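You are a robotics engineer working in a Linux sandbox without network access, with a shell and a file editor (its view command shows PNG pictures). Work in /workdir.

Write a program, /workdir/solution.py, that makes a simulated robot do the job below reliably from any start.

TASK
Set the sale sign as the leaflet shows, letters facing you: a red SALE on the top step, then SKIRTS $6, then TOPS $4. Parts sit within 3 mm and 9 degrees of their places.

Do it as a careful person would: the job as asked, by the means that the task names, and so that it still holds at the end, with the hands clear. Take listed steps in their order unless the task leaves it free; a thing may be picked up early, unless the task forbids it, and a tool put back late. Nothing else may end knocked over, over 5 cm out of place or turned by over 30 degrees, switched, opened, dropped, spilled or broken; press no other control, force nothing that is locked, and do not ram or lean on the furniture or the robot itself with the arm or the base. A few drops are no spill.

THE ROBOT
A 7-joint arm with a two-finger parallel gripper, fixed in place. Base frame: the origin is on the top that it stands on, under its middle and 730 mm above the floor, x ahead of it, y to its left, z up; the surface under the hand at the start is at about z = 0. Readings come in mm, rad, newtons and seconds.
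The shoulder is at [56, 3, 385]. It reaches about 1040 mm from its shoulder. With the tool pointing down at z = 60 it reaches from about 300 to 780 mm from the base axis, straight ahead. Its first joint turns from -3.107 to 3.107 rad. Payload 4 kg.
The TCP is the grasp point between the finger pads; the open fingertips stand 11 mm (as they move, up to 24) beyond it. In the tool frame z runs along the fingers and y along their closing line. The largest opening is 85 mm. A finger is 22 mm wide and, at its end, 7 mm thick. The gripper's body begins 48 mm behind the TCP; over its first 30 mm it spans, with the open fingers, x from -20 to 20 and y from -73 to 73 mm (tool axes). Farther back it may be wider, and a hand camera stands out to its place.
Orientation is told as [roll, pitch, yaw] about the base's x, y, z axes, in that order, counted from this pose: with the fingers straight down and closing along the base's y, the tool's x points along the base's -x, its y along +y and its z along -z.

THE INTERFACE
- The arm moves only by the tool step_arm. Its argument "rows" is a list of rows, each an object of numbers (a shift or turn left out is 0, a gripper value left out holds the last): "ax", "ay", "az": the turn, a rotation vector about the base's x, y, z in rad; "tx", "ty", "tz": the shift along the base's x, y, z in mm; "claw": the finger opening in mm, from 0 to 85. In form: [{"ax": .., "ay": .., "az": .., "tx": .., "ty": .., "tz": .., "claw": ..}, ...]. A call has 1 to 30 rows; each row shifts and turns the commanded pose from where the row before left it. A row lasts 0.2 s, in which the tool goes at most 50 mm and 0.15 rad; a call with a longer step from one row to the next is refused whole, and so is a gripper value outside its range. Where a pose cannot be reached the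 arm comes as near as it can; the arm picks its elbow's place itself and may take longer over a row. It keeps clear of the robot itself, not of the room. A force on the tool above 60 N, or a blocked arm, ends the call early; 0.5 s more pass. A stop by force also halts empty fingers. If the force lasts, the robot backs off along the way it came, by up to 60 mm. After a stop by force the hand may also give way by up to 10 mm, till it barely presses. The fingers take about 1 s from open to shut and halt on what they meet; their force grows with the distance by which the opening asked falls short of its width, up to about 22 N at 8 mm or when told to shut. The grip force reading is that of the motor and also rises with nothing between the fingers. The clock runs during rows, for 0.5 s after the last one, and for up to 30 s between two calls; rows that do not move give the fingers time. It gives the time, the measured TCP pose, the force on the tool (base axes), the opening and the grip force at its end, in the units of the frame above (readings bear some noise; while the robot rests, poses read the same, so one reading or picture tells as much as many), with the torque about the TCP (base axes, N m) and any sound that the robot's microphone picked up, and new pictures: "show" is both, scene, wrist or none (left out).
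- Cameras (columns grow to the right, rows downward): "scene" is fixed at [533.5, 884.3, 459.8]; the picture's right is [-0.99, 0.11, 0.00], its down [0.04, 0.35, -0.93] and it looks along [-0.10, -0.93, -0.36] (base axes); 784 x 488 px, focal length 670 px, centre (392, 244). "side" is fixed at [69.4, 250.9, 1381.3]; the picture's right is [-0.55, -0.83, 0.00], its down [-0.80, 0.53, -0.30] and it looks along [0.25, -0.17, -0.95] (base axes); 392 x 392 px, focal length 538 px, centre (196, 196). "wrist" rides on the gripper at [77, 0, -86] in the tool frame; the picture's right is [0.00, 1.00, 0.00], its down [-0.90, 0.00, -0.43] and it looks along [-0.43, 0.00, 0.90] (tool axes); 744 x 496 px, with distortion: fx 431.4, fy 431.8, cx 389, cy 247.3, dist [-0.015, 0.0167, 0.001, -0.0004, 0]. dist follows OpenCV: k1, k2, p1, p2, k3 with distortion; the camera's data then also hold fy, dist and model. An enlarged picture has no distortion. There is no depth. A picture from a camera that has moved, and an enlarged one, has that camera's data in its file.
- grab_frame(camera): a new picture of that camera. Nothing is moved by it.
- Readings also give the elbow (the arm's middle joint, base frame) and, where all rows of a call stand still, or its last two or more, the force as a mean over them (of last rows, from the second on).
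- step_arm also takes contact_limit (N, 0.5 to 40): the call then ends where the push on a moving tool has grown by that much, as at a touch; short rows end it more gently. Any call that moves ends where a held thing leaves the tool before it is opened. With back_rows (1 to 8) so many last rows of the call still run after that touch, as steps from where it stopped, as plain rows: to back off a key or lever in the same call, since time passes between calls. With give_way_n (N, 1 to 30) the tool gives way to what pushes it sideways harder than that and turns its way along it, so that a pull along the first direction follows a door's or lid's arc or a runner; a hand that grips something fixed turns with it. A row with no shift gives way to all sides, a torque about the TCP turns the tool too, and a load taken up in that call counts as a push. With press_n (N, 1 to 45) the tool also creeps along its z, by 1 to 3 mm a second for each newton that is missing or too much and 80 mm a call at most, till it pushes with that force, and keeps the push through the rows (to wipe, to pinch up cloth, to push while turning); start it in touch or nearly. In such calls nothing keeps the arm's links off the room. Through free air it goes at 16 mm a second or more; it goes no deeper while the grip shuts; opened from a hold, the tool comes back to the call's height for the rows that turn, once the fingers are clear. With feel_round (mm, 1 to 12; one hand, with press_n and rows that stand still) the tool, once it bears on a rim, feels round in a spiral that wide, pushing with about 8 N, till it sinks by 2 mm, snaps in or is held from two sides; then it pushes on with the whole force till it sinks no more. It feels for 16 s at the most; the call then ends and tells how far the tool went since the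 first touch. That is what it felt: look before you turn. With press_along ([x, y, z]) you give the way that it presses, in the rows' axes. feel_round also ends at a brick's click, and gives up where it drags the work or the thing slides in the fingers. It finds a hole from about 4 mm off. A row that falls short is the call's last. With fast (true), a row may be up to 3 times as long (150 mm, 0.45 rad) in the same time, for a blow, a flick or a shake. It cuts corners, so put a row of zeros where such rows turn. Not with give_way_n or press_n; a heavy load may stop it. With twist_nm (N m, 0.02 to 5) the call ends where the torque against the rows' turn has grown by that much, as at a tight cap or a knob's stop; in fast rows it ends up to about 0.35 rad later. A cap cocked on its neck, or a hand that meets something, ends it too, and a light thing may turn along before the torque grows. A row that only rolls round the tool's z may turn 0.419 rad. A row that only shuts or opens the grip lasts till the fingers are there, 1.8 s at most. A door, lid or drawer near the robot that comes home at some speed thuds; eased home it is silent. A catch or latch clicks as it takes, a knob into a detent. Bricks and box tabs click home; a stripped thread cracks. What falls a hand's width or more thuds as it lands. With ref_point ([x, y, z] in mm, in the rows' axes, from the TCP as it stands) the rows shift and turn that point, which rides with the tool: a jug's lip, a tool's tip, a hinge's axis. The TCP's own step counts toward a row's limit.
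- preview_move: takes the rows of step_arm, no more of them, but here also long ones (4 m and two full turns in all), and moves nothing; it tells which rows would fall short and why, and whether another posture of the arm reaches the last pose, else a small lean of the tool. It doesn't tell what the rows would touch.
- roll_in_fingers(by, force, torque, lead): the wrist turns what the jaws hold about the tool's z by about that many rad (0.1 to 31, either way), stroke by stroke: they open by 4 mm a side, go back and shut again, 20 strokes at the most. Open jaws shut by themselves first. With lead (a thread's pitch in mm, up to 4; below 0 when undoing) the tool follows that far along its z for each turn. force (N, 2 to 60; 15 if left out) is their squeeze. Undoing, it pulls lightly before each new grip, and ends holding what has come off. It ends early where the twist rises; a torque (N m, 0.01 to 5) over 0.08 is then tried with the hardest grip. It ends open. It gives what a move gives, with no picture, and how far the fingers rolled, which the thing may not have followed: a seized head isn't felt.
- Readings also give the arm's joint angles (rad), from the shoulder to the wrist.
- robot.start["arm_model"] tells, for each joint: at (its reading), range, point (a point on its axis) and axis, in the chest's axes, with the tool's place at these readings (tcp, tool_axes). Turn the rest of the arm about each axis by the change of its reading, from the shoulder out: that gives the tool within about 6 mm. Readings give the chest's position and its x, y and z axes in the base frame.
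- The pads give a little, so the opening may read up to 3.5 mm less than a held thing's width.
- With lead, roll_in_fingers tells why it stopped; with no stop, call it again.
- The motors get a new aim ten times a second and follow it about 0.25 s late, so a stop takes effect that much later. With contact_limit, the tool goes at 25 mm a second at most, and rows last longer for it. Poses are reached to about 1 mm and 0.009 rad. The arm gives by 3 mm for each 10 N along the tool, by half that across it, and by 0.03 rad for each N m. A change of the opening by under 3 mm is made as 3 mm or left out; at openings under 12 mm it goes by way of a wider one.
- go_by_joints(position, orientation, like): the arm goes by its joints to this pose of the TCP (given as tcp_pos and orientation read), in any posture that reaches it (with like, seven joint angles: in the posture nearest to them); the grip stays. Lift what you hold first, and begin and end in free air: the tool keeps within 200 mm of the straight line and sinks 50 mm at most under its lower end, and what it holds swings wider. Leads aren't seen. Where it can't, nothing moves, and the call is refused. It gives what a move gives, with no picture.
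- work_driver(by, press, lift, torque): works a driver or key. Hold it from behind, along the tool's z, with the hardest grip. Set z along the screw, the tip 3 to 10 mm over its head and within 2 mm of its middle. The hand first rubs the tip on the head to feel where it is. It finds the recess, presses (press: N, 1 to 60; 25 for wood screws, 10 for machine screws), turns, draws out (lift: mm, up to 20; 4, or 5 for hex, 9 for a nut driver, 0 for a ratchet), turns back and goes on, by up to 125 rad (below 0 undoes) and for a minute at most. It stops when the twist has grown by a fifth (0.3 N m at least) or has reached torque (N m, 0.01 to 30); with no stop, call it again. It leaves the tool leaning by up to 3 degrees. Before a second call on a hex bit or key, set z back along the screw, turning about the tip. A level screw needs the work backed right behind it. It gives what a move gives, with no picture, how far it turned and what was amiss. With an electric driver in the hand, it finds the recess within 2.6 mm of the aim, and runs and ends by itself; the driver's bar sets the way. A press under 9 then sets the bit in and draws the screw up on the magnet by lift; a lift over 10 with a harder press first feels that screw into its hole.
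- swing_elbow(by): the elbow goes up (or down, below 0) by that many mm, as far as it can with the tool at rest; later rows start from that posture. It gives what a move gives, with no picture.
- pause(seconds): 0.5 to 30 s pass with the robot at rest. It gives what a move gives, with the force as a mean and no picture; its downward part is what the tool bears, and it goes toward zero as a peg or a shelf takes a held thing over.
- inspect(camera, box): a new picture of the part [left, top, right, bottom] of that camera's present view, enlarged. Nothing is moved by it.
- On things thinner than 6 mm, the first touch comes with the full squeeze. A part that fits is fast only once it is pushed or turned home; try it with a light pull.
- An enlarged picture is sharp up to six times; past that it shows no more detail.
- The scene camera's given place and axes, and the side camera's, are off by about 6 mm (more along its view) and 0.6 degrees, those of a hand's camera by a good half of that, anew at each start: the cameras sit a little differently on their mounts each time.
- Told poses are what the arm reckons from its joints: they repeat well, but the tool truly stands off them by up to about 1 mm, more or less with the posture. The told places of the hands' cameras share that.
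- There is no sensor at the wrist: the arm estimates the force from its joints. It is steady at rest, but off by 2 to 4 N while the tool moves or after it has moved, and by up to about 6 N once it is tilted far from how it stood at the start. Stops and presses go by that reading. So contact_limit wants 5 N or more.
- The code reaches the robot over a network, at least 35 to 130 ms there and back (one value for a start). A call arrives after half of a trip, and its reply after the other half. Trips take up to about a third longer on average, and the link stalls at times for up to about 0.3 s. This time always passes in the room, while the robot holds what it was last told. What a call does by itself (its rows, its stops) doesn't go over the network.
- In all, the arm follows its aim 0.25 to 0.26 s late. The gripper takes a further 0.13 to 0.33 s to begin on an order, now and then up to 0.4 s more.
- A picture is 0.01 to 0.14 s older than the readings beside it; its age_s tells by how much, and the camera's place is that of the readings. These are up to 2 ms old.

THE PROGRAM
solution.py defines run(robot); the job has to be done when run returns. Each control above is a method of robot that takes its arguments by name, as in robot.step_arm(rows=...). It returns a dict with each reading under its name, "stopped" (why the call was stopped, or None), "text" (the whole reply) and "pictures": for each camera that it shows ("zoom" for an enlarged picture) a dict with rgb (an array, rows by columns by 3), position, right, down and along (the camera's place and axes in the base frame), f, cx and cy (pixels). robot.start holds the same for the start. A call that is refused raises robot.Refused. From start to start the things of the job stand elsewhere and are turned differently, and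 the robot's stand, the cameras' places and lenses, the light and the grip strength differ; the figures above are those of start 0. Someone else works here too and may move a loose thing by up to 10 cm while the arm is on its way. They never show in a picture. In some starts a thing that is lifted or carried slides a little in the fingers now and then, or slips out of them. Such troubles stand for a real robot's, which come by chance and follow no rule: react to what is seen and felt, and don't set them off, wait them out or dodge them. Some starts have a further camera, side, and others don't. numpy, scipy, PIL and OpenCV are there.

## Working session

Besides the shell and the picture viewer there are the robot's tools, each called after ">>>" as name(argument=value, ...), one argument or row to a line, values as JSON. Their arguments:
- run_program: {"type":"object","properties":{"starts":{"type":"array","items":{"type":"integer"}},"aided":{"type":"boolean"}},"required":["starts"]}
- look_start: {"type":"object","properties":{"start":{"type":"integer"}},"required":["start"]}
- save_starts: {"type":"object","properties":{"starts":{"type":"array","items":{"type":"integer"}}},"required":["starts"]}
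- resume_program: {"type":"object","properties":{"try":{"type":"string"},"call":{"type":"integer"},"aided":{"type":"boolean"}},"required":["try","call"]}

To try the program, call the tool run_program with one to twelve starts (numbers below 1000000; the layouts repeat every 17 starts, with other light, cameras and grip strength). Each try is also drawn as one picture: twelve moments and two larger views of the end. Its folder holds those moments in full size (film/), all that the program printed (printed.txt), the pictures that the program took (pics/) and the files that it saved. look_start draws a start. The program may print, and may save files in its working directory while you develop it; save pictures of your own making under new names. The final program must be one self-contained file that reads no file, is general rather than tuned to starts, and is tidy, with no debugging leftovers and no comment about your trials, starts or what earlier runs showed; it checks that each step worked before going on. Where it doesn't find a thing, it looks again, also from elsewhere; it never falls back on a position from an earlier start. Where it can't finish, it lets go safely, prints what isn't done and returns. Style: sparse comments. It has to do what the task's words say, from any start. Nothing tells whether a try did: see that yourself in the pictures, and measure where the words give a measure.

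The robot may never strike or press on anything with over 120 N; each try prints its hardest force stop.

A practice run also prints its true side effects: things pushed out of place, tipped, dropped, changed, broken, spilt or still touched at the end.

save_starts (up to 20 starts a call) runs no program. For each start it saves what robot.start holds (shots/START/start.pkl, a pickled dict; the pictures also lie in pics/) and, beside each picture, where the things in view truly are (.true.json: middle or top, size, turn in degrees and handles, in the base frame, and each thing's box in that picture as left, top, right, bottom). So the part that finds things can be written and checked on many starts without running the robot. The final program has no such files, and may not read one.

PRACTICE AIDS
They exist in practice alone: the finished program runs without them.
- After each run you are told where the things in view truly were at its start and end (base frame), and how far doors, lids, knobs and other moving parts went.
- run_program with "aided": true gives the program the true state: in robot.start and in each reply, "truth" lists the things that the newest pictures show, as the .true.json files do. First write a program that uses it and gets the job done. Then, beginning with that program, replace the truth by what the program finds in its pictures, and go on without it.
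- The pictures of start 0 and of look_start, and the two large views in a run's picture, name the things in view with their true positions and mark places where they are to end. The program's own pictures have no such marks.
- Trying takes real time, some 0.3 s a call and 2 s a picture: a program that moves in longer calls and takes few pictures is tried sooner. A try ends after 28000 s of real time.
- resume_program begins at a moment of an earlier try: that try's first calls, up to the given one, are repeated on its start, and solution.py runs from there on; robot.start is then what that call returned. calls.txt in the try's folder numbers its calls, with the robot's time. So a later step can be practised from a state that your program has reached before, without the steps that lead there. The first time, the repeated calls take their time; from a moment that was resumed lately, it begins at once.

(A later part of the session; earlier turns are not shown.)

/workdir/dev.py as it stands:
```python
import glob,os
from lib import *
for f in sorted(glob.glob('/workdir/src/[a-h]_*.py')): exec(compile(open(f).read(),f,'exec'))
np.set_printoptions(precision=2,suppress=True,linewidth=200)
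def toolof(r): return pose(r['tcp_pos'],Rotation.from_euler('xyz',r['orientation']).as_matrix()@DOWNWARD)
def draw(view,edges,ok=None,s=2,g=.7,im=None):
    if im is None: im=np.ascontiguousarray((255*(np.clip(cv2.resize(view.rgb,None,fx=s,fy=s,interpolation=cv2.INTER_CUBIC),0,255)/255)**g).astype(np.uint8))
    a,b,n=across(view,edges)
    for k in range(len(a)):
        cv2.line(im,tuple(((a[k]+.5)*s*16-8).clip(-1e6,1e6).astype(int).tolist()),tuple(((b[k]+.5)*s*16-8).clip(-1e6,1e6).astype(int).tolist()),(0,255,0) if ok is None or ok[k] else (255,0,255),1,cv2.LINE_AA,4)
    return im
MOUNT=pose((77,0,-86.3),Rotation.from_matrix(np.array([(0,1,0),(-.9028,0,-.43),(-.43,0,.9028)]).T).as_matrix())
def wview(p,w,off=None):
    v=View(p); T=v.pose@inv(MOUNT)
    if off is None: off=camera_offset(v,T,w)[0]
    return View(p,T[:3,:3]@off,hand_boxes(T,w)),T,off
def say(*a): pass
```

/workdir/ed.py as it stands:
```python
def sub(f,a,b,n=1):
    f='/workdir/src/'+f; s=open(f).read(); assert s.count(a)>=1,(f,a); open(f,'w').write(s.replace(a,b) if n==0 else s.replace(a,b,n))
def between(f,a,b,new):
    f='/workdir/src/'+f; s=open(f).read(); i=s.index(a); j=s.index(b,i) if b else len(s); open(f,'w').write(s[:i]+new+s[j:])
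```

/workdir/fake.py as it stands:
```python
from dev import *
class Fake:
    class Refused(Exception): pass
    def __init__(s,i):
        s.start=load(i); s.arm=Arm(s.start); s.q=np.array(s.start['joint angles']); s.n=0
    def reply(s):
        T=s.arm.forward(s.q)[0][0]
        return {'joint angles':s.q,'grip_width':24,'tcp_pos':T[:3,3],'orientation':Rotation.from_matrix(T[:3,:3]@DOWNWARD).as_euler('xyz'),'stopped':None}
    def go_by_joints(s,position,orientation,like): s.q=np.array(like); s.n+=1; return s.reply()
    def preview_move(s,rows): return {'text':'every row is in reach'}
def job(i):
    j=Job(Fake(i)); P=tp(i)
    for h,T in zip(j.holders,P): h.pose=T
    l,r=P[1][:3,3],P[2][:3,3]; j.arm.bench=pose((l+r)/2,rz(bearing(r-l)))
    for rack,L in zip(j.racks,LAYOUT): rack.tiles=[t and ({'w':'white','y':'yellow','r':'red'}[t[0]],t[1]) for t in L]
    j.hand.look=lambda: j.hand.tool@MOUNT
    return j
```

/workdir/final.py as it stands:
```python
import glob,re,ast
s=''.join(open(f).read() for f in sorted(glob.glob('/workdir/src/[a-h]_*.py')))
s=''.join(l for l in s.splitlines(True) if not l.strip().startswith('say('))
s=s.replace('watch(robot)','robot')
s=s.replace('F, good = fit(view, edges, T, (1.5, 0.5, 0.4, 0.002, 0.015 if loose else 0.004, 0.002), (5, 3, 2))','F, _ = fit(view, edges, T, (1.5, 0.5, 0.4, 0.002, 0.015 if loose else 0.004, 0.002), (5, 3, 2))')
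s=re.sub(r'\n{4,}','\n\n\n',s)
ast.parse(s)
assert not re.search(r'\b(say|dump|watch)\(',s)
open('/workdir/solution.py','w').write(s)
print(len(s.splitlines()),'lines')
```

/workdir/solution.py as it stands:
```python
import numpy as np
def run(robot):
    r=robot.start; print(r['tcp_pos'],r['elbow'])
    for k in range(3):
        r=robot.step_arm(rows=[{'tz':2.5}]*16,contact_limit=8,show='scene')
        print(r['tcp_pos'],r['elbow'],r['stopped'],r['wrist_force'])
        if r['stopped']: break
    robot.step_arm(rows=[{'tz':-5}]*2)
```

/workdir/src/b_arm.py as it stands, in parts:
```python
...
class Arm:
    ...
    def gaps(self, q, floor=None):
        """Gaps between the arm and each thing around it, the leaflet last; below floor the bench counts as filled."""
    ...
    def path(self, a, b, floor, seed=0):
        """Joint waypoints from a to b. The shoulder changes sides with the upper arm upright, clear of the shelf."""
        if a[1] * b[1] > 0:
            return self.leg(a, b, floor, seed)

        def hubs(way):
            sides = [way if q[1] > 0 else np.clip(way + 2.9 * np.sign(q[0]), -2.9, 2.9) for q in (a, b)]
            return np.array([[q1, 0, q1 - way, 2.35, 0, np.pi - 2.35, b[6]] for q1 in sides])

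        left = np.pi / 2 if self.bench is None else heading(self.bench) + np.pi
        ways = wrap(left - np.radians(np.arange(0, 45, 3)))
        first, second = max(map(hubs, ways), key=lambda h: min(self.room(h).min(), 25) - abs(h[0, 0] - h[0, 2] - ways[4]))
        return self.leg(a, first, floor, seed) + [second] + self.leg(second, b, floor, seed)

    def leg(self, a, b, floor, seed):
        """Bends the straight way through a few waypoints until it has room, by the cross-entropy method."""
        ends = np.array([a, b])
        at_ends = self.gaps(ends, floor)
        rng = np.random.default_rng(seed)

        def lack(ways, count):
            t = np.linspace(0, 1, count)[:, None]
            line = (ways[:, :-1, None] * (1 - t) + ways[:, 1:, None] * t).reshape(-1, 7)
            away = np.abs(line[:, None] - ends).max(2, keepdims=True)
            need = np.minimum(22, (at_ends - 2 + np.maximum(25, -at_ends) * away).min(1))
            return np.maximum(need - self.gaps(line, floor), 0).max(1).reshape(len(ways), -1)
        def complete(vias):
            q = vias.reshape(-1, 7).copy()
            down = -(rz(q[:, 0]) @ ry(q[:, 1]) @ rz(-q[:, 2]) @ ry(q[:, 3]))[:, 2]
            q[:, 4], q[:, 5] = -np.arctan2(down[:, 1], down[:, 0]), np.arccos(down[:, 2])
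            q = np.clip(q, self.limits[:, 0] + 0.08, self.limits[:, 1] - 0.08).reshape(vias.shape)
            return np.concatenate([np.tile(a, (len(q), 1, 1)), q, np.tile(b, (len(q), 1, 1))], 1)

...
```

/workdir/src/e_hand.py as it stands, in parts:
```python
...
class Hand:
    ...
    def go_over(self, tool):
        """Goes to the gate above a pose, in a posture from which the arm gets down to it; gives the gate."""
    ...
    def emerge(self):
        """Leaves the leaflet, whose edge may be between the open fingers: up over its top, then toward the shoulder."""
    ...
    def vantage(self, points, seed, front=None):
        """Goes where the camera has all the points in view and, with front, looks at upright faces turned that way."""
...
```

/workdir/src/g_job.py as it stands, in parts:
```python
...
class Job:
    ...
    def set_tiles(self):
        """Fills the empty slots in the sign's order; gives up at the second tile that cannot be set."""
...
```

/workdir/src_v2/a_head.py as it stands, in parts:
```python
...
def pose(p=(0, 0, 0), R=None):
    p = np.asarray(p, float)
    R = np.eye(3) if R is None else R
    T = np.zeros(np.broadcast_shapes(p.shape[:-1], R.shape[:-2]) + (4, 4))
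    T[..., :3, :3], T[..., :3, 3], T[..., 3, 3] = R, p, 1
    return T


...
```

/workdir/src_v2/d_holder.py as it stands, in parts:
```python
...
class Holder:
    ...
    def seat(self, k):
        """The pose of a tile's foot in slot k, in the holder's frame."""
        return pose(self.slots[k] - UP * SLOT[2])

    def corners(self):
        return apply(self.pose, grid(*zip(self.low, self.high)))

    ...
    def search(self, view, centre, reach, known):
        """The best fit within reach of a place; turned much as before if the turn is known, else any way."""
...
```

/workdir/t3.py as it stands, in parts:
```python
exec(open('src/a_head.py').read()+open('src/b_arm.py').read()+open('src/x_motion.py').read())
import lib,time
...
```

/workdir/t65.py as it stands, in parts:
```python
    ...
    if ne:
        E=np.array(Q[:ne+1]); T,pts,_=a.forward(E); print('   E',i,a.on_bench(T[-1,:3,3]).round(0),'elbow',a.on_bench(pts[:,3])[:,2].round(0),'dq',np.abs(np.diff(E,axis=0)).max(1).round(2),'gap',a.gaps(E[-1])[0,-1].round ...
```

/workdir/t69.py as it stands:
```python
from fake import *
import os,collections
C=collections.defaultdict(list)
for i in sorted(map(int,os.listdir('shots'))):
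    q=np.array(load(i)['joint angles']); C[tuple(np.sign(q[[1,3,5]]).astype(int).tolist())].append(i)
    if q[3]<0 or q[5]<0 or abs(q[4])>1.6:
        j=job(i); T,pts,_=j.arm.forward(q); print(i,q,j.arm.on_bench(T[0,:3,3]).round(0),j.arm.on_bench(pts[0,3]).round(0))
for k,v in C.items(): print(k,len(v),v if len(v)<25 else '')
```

>>> save_starts(
  starts=[380,381,382,383,384,385,386,387,388,389,390,391,392,393,394,395,396,397,398,399],
)

```text
shots/380: start.pkl, pics/000_scene.true.json, pics/000_wrist.true.json, pics/000_side.true.json
shots/381: start.pkl, pics/000_scene.true.json, pics/000_wrist.true.json, pics/000_side.true.json
shots/382: start.pkl, pics/000_scene.true.json, pics/000_wrist.true.json, pics/000_side.true.json
shots/383: start.pkl, pics/000_scene.true.json, pics/000_wrist.true.json, pics/000_side.true.json
shots/384: start.pkl, pics/000_scene.true.json, pics/000_wrist.true.json, pics/000_side.true.json
shots/385: start.pkl, pics/000_scene.true.json, pics/000_wrist.true.json, pics/000_side.true.json
shots/386: start.pkl, pics/000_scene.true.json, pics/000_wrist.true.json, pics/000_side.true.json
start 387: the simulator could not run this start; take another
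shots/388: start.pkl, pics/000_scene.true.json, pics/000_wrist.true.json, pics/000_side.true.json
shots/389: start.pkl, pics/000_scene.true.json, pics/000_wrist.true.json, pics/000_side.true.json
shots/390: start.pkl, pics/000_scene.true.json, pics/000_wrist.true.json, pics/000_side.true.json
shots/391: start.pkl, pics/000_scene.true.json, pics/000_wrist.true.json, pics/000_side.true.json
shots/392: start.pkl, pics/000_scene.true.json, pics/000_wrist.true.json, pics/000_side.true.json
shots/393: start.pkl, pics/000_scene.true.json, pics/000_wrist.true.json, pics/000_side.true.json
shots/394: start.pkl, pics/000_scene.true.json, pics/000_wrist.true.json, pics/000_side.true.json
shots/395: start.pkl, pics/000_scene.true.json, pics/000_wrist.true.json, pics/000_side.true.json
shots/396: start.pkl, pics/000_scene.true.json, pics/000_wrist.true.json, pics/000_side.true.json
shots/397: start.pkl, pics/000_scene.true.json, pics/000_wrist.true.json, pics/000_side.true.json
shots/398: start.pkl, pics/000_scene.true.json, pics/000_wrist.true.json, pics/000_side.true.json
shots/399: start.pkl, pics/000_scene.true.json, pics/000_wrist.true.json, pics/000_side.true.json
```

```bash
cd /workdir && python t69.py
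```

```text
284 [-0.69  1.32 -1.64  1.27 -1.79 -1.71 -0.61] [233. 285. 232.] [412.  31. 493.]
(-1, 1, 1) 39 
(1, 1, 1) 178 
(1, 1, -1) 1 [284]
```

```bash
cd /workdir && cat > /tmp/e4.py <<'E'
import sys; sys.path.insert(0,'/workdir')
from ed import *
sub('b_arm.py','''        """Joint waypoints from a to b. The shoulder changes sides with the upper arm upright, clear of the shelf."""
        if a[1] * b[1] > 0:''','''        """Joint waypoints from a to b. Shoulder and wrist change sides with the upper arm upright, clear of the shelf."""
        if a[1] * b[1] > 0 and a[5] > 0:''')
sub('b_arm.py','''        return self.leg(a, first, floor, seed) + [second] + self.leg(second, b, floor, seed)''',
'''        flip = [np.r_[first[:4], 2.8 * np.sign(a[4]), -0.6, first[6]]] if a[5] < 0 else []
        entry, *turn = flip + [first, second]
        return self.leg(a, entry, floor, seed) + turn + self.leg(second, b, floor, seed)''')
sub('b_arm.py','''            q[:, 4], q[:, 5] = -np.arctan2(down[:, 1], down[:, 0]), np.arccos(down[:, 2])''',
'''            q[:, 4], q[:, 5] = -np.arctan2(side * down[:, 1], side * down[:, 0]), side * np.arccos(down[:, 2])''')
sub('b_arm.py','''        ends = np.array([a, b])
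''','''        ends, side = np.array([a, b]), np.sign(a[5])
''')
E
python /tmp/e4.py; rmdir shots/387 2>/dev/null; ls shots | wc -l; sed -i 's/G\[30\*ne:,-1\]/G[30*ne-1:,-1]/; s/    deeper=.*/    G0=G[max(30*ne-1,0):]; deeper=np.minimum(G0.min(0)-np.minimum(G0[0],10),0)/' t65.py
cat > rep65.py <<'E'
import re
for l in open('/tmp/c.txt'):
    m=re.search(r't (\S+) n (\d+) emerge (\d+) err (\d+).*start shelf (\S+) leaf (\S+) min.*worst (\S+)',l)
    if (not m and not l.startswith('   E')) or m and ('None' in l or float(m[1])>4 or float(m[6])<10 or float(m[7])<-2): print(l.rstrip())
E
export OMP_NUM_THREADS=1 OPENBLAS_NUM_THREADS=1; python t65.py 0 > /tmp/a.txt & python t65.py 1 > /tmp/b.txt; wait; cat /tmp/a.txt /tmp/b.txt > /tmp/c.txt; grep -vc "^   E" /tmp/c.txt; python rep65.py; grep "^   E" /tmp/c.txt | cut -c1-200 | tail -32
```

```text
218
218
16 seen t 10.3 n 10 emerge 0 err 11 tcp [ 59. 118. 233.] start shelf -33 leaf 118 min shelf -33 leaf 118 worst 0 #0
120 seen t 20.0 n 15 emerge 6 err 16 tcp [185. 281. 232.] start shelf 11 leaf -21 min shelf -50 leaf -21 worst -2 #8
237 seen t 4.6 n 8 emerge 0 err 10 tcp [-171.   24.  281.] start shelf -37 leaf 223 min shelf -37 leaf 203 worst 0 #0
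271 seen t 9.1 n 8 emerge 0 err 13 tcp [-171.   23.  281.] start shelf -37 leaf 223 min shelf -37 leaf 198 worst 0 #0
337 seen t 4.6 n 9 emerge 0 err 13 tcp [-54.  74. 233.] start shelf -11 leaf 156 min shelf -11 leaf 153 worst 0 #0
367 seen t 0.6 n 9 emerge 4 err 25 tcp [253. 256. 233.] start shelf -33 leaf 0 min shelf -49 leaf 0 worst 0 #0
214 seen t 0.1 n 9 emerge 7 err 13 tcp [151. 324. 267.] start shelf -23 leaf -18 min shelf -49 leaf -18 worst 0 #0
284 seen t 1.0 n 14 emerge 5 err 21 tcp [233. 285. 232.] start shelf 11 leaf -25 min shelf -49 leaf -25 worst 0 #0
312 seen t 9.5 n 7 emerge 0 err 4 tcp [ 31. 113. 234.] start shelf -34 leaf 123 min shelf -34 leaf 123 worst 0 #0
320 seen t 1.1 n 4 emerge 0 err 17 tcp [296.  11. 232.] start shelf -13 leaf 209 min shelf -21 leaf 209 worst -8 #6
   E 10 [304. 234. 293.] elbow [464. 467. 479. 488. 466.] dq [0.06 0.03 0.03 0.1 ] gap 50.0 then 36.0 zmax 293.0
   E 120 [195. 206. 293.] elbow [488. 485. 489. 490. 467. 460. 460.] dq [0.08 0.06 0.06 0.11 0.1  0.1 ] gap 73.0 then 73.0 zmax 293.0
   E 207 [129. 207. 277.] elbow [517. 503. 490.] dq [0.11 0.12] gap 65.0 then 54.0 zmax 277.0
   E 215 [246. 231. 278.] elbow [470. 469. 482.] dq [0.08 0.03] gap 45.0 then 34.0 zmax 278.0
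   E 367 [254. 231. 293.] elbow [568. 555. 542. 529. 503.] dq [0.11 0.11 0.09 0.11] gap 52.0 then 45.0 zmax 293.0
   E 15 [159. 207. 277.] elbow [550. 537. 524.] dq [0.11 0.11] gap 65.0 then 61.0 zmax 277.0
   E 214 [174. 201. 293.] elbow [548. 549. 550. 542. 531. 503. 480. 460.] dq [0.06 0.01 0.11 0.11 0.13 0.1  0.09] gap 77.0 then 72.0 zmax 293.0
   E 222 [280. 208. 256.] elbow [529. 516.] dq [0.11] gap 53.0 then 31.0 zmax 256.0
   E 228 [171. 221. 278.] elbow [523. 510. 496.] dq [0.11 0.12] gap 53.0 then 48.0 zmax 278.0
   E 256 [318. 195. 256.] elbow [471. 469.] dq [0.08] gap 63.0 then 49.0 zmax 256.0
   E 258 [ 98. 208. 293.] elbow [509. 508. 503. 505. 484.] dq [0.08 0.09 0.05 0.1 ] gap 72.0 then 71.0 zmax 293.0
   E 284 [225. 235. 293.] elbow [493. 493. 492. 491. 468. 460.] dq [0.07 0.08 0.06 0.11 0.1 ] gap 48.0 then 37.0 zmax 293.0
```

```bash
cd /workdir && cat > t70.py <<'E'
from fake import *
import sys,time
for i in list(range(200,234))[int(sys.argv[1])::2]:
    j=job(i); r=j.robot; Q=[]; old=r.go_by_joints
    def g(position,orientation,like): Q.append(np.array(like)); return old(position,orientation,like)
    r.go_by_joints=g; j.hand.emerge(); t=time.process_time(); blocked=0; hops=0
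    for h in j.racks+[j.block]: assert j.hand.vantage(h.corners(),0,-h.pose[:3,1] if h is not j.block else None) is not None
    n0=len(Q)
    def arrive(holder,k,g):
        global blocked
        try: j.hand.go_over(holder.pose@holder.seat(k)@GRASPS[g])
        except Blocked: j.barred.add((holder.name,k,g)); blocked+=1; raise
    def pick(holder,k,g): arrive(holder,k,g); j.load,j.style=holder.tiles[k],g; holder.tiles[k]=None
    def place(holder,k):
        global hops
        arrive(holder,k,j.style); holder.tiles[k],j.load=j.load,None; hops+=holder is not j.block
    j.pick,j.place=pick,place
    j.set_tiles()
    ok=j.hand.vantage(j.block.corners(),0,-j.block.pose[:3,1]) is not None
    L=np.vstack([np.linspace(x,y,20) for x,y in zip(Q[n0:],Q[n0+1:])])
    print(i,i%17,'done',all(j.block.tiles),ok,'blocked',blocked,'hops',hops,'moves',len(Q),'t %.0f'%(time.process_time()-t),j.arm.gaps(L,FLOOR).min(0).round(0),flush=True)
E
export OMP_NUM_THREADS=1 OPENBLAS_NUM_THREADS=1; timeout 570 python t70.py 0 > /tmp/a.txt 2>&1 & timeout 570 python t70.py 1 > /tmp/b.txt 2>&1; wait; cat /tmp/a.txt /tmp/b.txt | sort -n
```

```text
200 13 done True True blocked 0 hops 1 moves 65 t 9 [ 39.  91.  55.  63. 147. 226.  22.  22. 128. 182.  67.]
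201 14 done True True blocked 0 hops 0 moves 65 t 7 [ 18. 106.  52.  98. 147.  36.  22.   6. 170.  96.  89.]
202 15 done True True blocked 0 hops 0 moves 51 t 5 [ 50.  76.  38. 120. 154. 190.  29.  20. 138. 223.  81.]
203 16 done True True blocked 0 hops 0 moves 61 t 7 [ 24. 100.  56.  73. 148.  60.  23.  21.  90. 120.  55.]
204 0 done True True blocked 0 hops 1 moves 67 t 9 [ 33.  75.  64.  69. 145. 180.  20.  22. 136. 184.  51.]
205 1 done True True blocked 0 hops 0 moves 84 t 8 [ 54. 111.  71. 113. 147.  82.  22.  22. 144. 216.  68.]
206 2 done True True blocked 0 hops 0 moves 59 t 7 [ 24. 101.  57. 149. 145.  68.  20.  21.  96. 221.  50.]
207 3 done True True blocked 0 hops 0 moves 58 t 7 [ 71. 116.  79. 137. 148. 251.  23.  20. 187. 221.  95.]
208 4 done True True blocked 0 hops 0 moves 53 t 7 [ 43. 121.  80. 112. 150. 198.  25.  20. 199. 220.  98.]
209 5 done True True blocked 0 hops 0 moves 62 t 10 [ 19. 110.  55. 143. 145.  36.  20.  20. 167. 220.  87.]
210 6 done True True blocked 0 hops 0 moves 63 t 7 [ 21.  97.  29. 152. 145.  58.  20.  19. 100. 222.  48.]
211 7 done True True blocked 0 hops 0 moves 53 t 5 [ 91. 119.  83. 103. 154. 268.  29.  19. 175. 229.  81.]
212 8 done True True blocked 0 hops 0 moves 54 t 8 [ 88.  87.  46. 138. 157. 251.  32.  21. 188. 217. 101.]
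213 9 done True True blocked 0 hops 0 moves 62 t 8 [ 22. 111.  79. 133. 145.  58.  20.  20.  75. 217.  32.]
214 10 done True True blocked 0 hops 1 moves 73 t 9 [ 48.  75.  65.  70. 147. 235.  22.  22. 106. 179.  44.]
215 11 done True True blocked 0 hops 0 moves 63 t 32 [ 90.  48.  57.  89. 149.  56.  24.  20. 177. 218.  97.]
216 12 done True True blocked 0 hops 0 moves 66 t 8 [ 26. 105.  64.  81. 145.  63.  20.  20. 165. 114.  96.]
217 13 done True True blocked 0 hops 1 moves 60 t 8 [ 39.  91.  70.  63. 147. 226.  22.  22. 128. 182.  67.]
218 14 done True True blocked 0 hops 0 moves 68 t 7 [ 18. 125.  54.  99. 147.  37.  22.   7. 171.  96.  89.]
219 15 done True True blocked 0 hops 0 moves 61 t 18 [ 49.  76.  38. 120. 154. 190.  29.  20. 138. 223.  81.]
220 16 done True True blocked 0 hops 0 moves 65 t 8 [ 24.  95.  55.  69. 148.  60.  23.  21.  90. 113.  54.]
221 0 done True True blocked 0 hops 1 moves 64 t 7 [ 34.  74.  64.  69. 145. 253.  20.  22. 136. 184.  51.]
222 1 done True True blocked 0 hops 0 moves 90 t 10 [ 54. 111.  71. 113. 147.  83.  22.  22. 144. 216.  68.]
223 2 done True True blocked 0 hops 0 moves 60 t 8 [ 24. 101.  58. 149. 145.  68.  20.  21.  96. 221.  50.]
224 3 done True True blocked 0 hops 0 moves 61 t 6 [ 71. 116.  79. 137. 148. 250.  23.  20. 187. 221.  94.]
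225 4 done True True blocked 0 hops 0 moves 53 t 7 [ 43. 121.  80. 112. 150. 198.  25.  20. 199. 220.  98.]
226 5 done True True blocked 0 hops 0 moves 57 t 9 [ 19. 110.  55. 143. 145.  36.  20.  19. 167. 220.  87.]
227 6 done True True blocked 0 hops 0 moves 63 t 7 [ 21.  97.  29. 152. 145.  58.  20.  19. 100. 222.  48.]
228 7 done True True blocked 0 hops 0 moves 60 t 7 [ 91. 119.  82. 103. 154. 267.  29.  20. 176. 229.  82.]
229 8 done True True blocked 0 hops 0 moves 52 t 7 [ 88.  86.  46. 138. 157. 251.  32.  21. 188. 217. 101.]
230 9 done True True blocked 0 hops 0 moves 64 t 8 [ 22. 111.  79. 133. 145.  58.  20.  21.  75. 217.  32.]
231 10 done True True blocked 0 hops 1 moves 74 t 25 [ 48.  75.  65.  71. 147. 235.  22.  21. 106. 179.  44.]
232 11 done True True blocked 0 hops 0 moves 59 t 20 [ 90.  47.  58.  85. 149.  57.  24.  20. 177. 218.  97.]
233 12 done True True blocked 0 hops 0 moves 62 t 7 [ 21. 105.  64.  80. 145.  64.  20.  20. 165. 114.  96.]
```

```bash
cd /workdir && python final.py && python -c "import solution" && wc -l solution.py && ls
```

```text
1493 lines
1493 solution.py
base_x.py
build.sh
dev.py
drop.sh
drops.pkl
dump.py
ed.py
ends.py
fake.py
fallback_1.py
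fallback_2.py
final.py
found.pkl
kin.py
lib.py
mkres.py
pics
rep65.py
rp.py
runs
shots
sm.sh
sm2.sh
solution.py
src
src_before_stray
src_v1
src_v2
start0
t10.py
t11.py
t12.py
t13.py
t14.py
t15.py
t16.py
t17.py
t18.py
t19.py
t2.py
t20.py
t21.py
t22.py
t23.py
t24.py
t25.py
t26.py
t27.py
t28.py
t29.py
t3.py
t30.py
t31.py
t32.py
t33.py
t34.py
t35.py
t36.py
t37.py
t38.py
t39.py
t4.py
t40.py
t41.py
t42.py
t43.py
t44.py
t45.py
t46.py
t47.py
t48.py
t49.py
t5.py
t50.py
t51.py
t52.py
t53.py
t54.py
t55.py
t56.py
t57.py
t58.py
t59.py
t6.py
t60.py
t61.py
t62.py
t63.py
t64.py
t65.py
t66.py
t67.py
t68.py
t69.py
t7.py
t70.py
t8.py
t9.py
t_arm.py
v
```

>>> run_program(
  starts=[120,113,284],
)

```text
start 120: the program ran to its end; ended at 676 s after 355 calls; force stops 0; side effects: none; picture: runs/038_start120/film.png
truly, at the start (base frame, mm): sign block middle [452.0, 55.0, 28.0], turned 132.0 degrees; letter tile middle [208.0, -184.0, 27.0], turned -135.0 degrees; letter tile middle [249.0, -225.0, 27.0], turned -135.0 degrees; letter tile middle [218.0, -256.0, 27.0], turned -135.0 degrees; letter tile middle [290.0, -266.0, 27.0], turned -135.0 degrees; letter tile middle [723.0, 168.0, 27.0], turned -138.0 degrees; letter tile middle [716.0, 240.0, 27.0], turned -138.0 degrees; letter tile middle [755.0, 197.0, 27.0], turned -138.0 degrees; letter tile middle [613.0, 224.0, 27.0], turned -138.0 degrees; letter tile middle [147.0, -245.0, 27.0], turned -135.0 degrees; letter tile middle [582.0, 195.0, 27.0], turned -138.0 degrees; price tile middle [279.0, -195.0, 27.0], turned -135.0 degrees; price tile middle [621.0, 153.0, 27.0], turned -138.0 degrees; letter tile middle [692.0, 139.0, 27.0], turned -138.0 degrees; letter tile middle [238.0,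 -154.0, 27.0], turned -135.0 degrees; letter tile middle [259.0, -297.0, 27.0], turned -135.0 degrees
truly, at the end (base frame, mm): sign block middle [452.0, 55.0, 28.0], turned 132.0 degrees; letter tile middle [451.0, -19.0, 67.0], turned 132.0 degrees; letter tile middle [427.0, 8.0, 67.0], turned 132.0 degrees; letter tile middle [401.0, 35.0, 67.0], turned 132.0 degrees; letter tile middle [377.0, 62.0, 67.0], turned 132.0 degrees; letter tile middle [425.0, 84.0, 47.0], turned 132.0 degrees; letter tile middle [525.0, -27.0, 47.0], turned 132.0 degrees; letter tile middle [500.0, 1.0, 47.0], turned 132.0 degrees; letter tile middle [474.0, 29.0, 47.0], turned 132.0 degrees; letter tile middle [586.0, -20.0, 27.0], turned 132.0 degrees; letter tile middle [549.0, -53.0, 47.0], turned 132.0 degrees; price tile middle [415.0, 170.0, 27.0], turned 132.0 degrees; price tile middle [354.0, 163.0, 47.0], turned 132.0 degrees; letter tile middle [450.0, 56.0, 47.0], turned 132.0 degrees; letter tile middle [561.0, 7.0, 27.0], turned 132.0 degrees; letter tile middle [536.0, 35.0, 27.0], turned 132.0 degrees

start 113: the program ran to its end; ended at 543 s after 317 calls; force stops 0; side effects: none; picture: runs/038_start113/film.png
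truly, at the start (base frame, mm): sign block middle [431.0, -67.0, 28.0], turned -133.0 degrees; letter tile middle [158.0, -202.0, 27.0], turned -137.0 degrees; letter tile middle [197.0, -244.0, 27.0], turned -137.0 degrees; letter tile middle [166.0, -273.0, 27.0], turned -137.0 degrees; letter tile middle [237.0, -287.0, 27.0], turned -137.0 degrees; letter tile middle [682.0, 132.0, 27.0], turned -137.0 degrees; letter tile middle [673.0, 204.0, 27.0], turned -137.0 degrees; letter tile middle [713.0, 161.0, 27.0], turned -137.0 degrees; letter tile middle [571.0, 187.0, 27.0], turned -137.0 degrees; letter tile middle [95.0, -260.0, 27.0], turned -137.0 degrees; letter tile middle [540.0, 157.0, 27.0], turned -137.0 degrees; price tile middle [229.0, -215.0, 27.0], turned -137.0 degrees; price tile middle [580.0, 115.0, 27.0], turned -137.0 degrees; letter tile middle [651.0, 102.0, 27.0], turned -137.0 degrees; letter tile middle [190.0, -172.0, 27.0], turned -137.0 degrees; letter tile middle [205.0, -316.0, 27.0], turned -137.0 degrees
truly, at the end (base frame, mm): sign block middle [431.0, -67.0, 28.0], turned -133.0 degrees; letter tile middle [506.0, -61.0, 67.0], turned -134.0 degrees; letter tile middle [480.0, -88.0, 67.0], turned -133.0 degrees; letter tile middle [455.0, -115.0, 67.0], turned -134.0 degrees; letter tile middle [430.0, -142.0, 67.0], turned -133.0 degrees; letter tile middle [405.0, -95.0, 47.0], turned -134.0 degrees; letter tile middle [506.0, 13.0, 47.0], turned -133.0 degrees; letter tile middle [480.0, -15.0, 47.0], turned -134.0 degrees; letter tile middle [455.0, -41.0, 47.0], turned -133.0 degrees; letter tile middle [495.0, 74.0, 27.0], turned -133.0 degrees; letter tile middle [531.0, 39.0, 47.0], turned -134.0 degrees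; price tile middle [320.0, -111.0, 27.0], turned -133.0 degrees; price tile middle [332.0, -173.0, 47.0], turned -134.0 degrees; letter tile middle [430.0, -69.0, 47.0], turned -133.0 degrees; letter tile middle [470.0, 47.0, 27.0], turned -133.0 degrees; letter tile middle [444.0, 20.0, 27.0], turned -133.0 degrees

start 284: the program ran to its end; ended at 576 s after 340 calls; force stops 0; side effects: none; picture: runs/038_start284/film.png
truly, at the start (base frame, mm): sign block middle [375.0, 146.0, 28.0], turned -80.0 degrees; letter tile middle [277.0, -134.0, 27.0], turned -90.0 degrees; letter tile middle [335.0, -134.0, 27.0], turned -90.0 degrees; letter tile middle [335.0, -177.0, 27.0], turned -90.0 degrees; letter tile middle [393.0, -134.0, 27.0], turned -90.0 degrees; letter tile middle [401.0, 461.0, 27.0], turned -94.0 degrees; letter tile middle [345.0, 508.0, 27.0], turned -94.0 degrees; letter tile middle [403.0, 504.0, 27.0], turned -94.0 degrees; letter tile middle [282.0, 425.0, 27.0], turned -94.0 degrees; letter tile middle [277.0, -220.0, 27.0], turned -90.0 degrees; letter tile middle [279.0, 383.0, 27.0], turned -94.0 degrees; price tile middle [335.0, -91.0, 27.0], turned -90.0 degrees; price tile middle [337.0, 379.0, 27.0], turned -94.0 degrees; letter tile middle [398.0, 418.0, 27.0], turned -94.0 degrees; letter tile middle [277.0, -91.0, 27.0], turned -90.0 degrees; letter tile middle [393.0, -177.0, 27.0], turned -90.0 degrees
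truly, at the end (base frame, mm): sign block middle [376.0, 146.0, 28.0], turned -80.0 degrees; letter tile middle [415.0, 208.0, 67.0], turned -80.0 degrees; letter tile middle [422.0, 172.0, 67.0], turned -80.0 degrees; letter tile middle [428.0, 136.0, 67.0], turned -80.0 degrees; letter tile middle [434.0, 100.0, 67.0], turned -80.0 degrees; letter tile middle [382.0, 107.0, 47.0], turned -80.0 degrees; letter tile middle [357.0, 253.0, 47.0], turned -80.0 degrees; letter tile middle [364.0, 217.0, 47.0], turned -80.0 degrees; letter tile middle [370.0, 180.0, 47.0], turned -80.0 degrees; letter tile middle [302.0, 281.0, 27.0], turned -80.0 degrees; letter tile middle [351.0, 289.0, 47.0], turned -80.0 degrees; price tile middle [345.0, 30.0, 27.0], turned -80.0 degrees; price tile middle [400.0, 2.0, 47.0], turned -80.0 degrees; letter tile middle [376.0, 144.0, 47.0], turned -80.0 degrees; letter tile middle [308.0, 244.0, 27.0], turned -81.0 degrees; letter tile middle [314.0, 209.0, 27.0], turned -80.0 degrees
```

View /workdir/runs/038_start120/film.png

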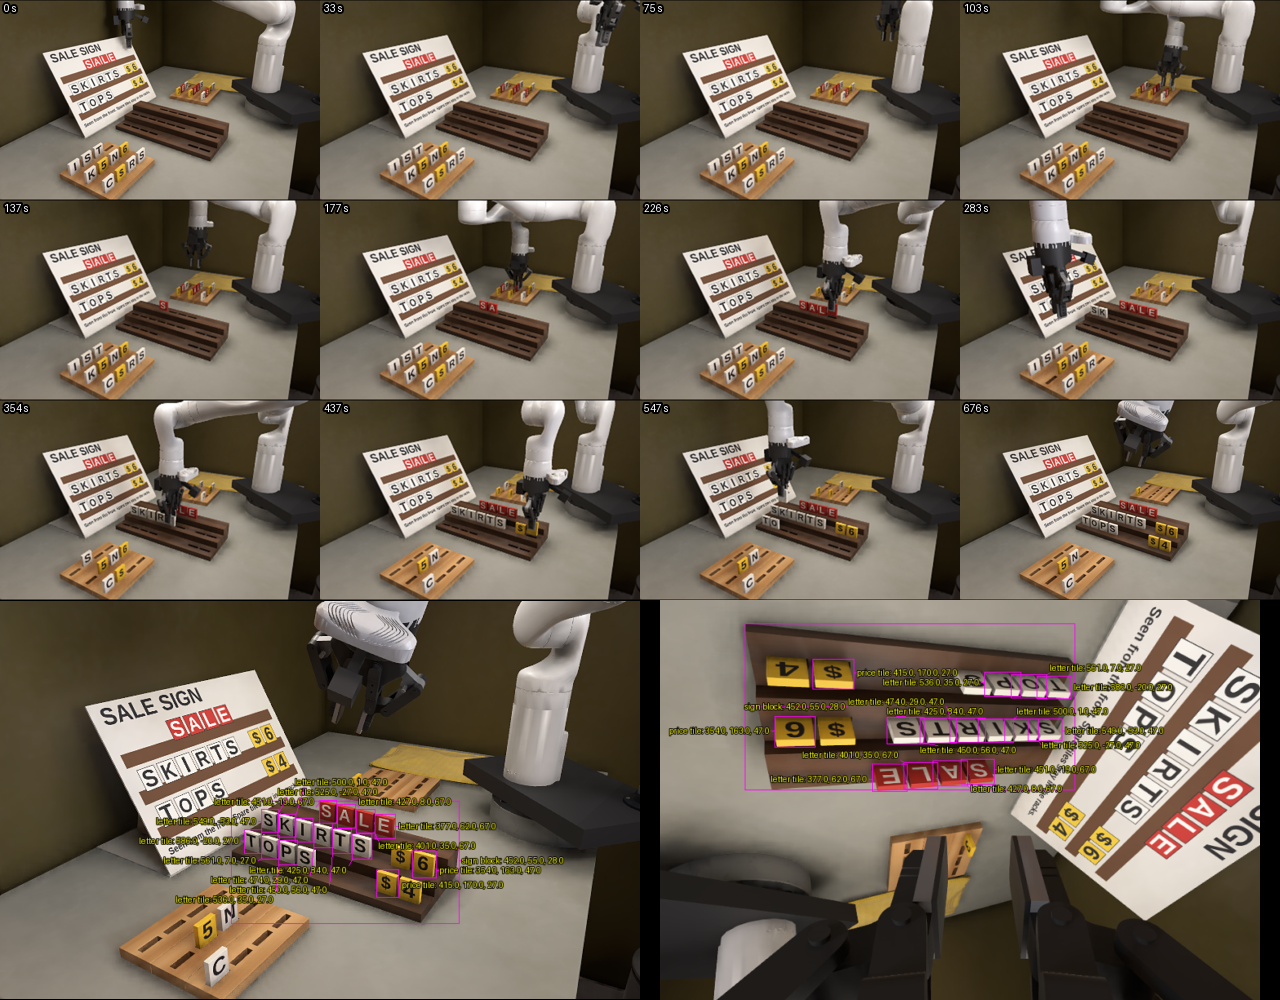

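```bash
cd /workdir && cat ends.py && for s in 120 113 284; do echo == $s; cat runs/038_start$s/printed.txt; done; python ends.py 038
```

```text
import sys,glob,cv2,numpy as np
ds=sorted(glob.glob('runs/%s_*'%sys.argv[1]),key=lambda d:int(d.split('start')[1]))
ims=[]
for d in ds:
    f=sorted(glob.glob(d+'/pics/*wrist*.png'),key=lambda f:int(f.split('/')[-1].split('_')[0]))[-1]
    im=cv2.imread(f)[:330]
    im=cv2.resize(im,None,fx=0.62,fy=0.62,interpolation=cv2.INTER_AREA)
    cv2.putText(im,d.split('_')[1],(4,14),0,0.5,(0,255,255),1)
    ims.append(im)
while len(ims)%3: ims.append(0*ims[0])
cv2.imwrite('v/ends.png',np.vstack([np.hstack(ims[i:i+3]) for i in range(0,len(ims),3)]))
== 120
== 113
== 284
```

View /workdir/v/ends.png

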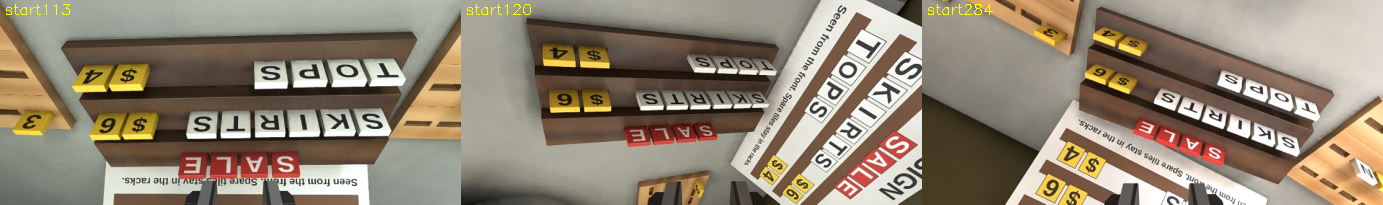

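```bash
cd /workdir && cp solution.py fallback_3.py && rm -rf src_v3 && cp -r src src_v3
```

```text
(no output)
```

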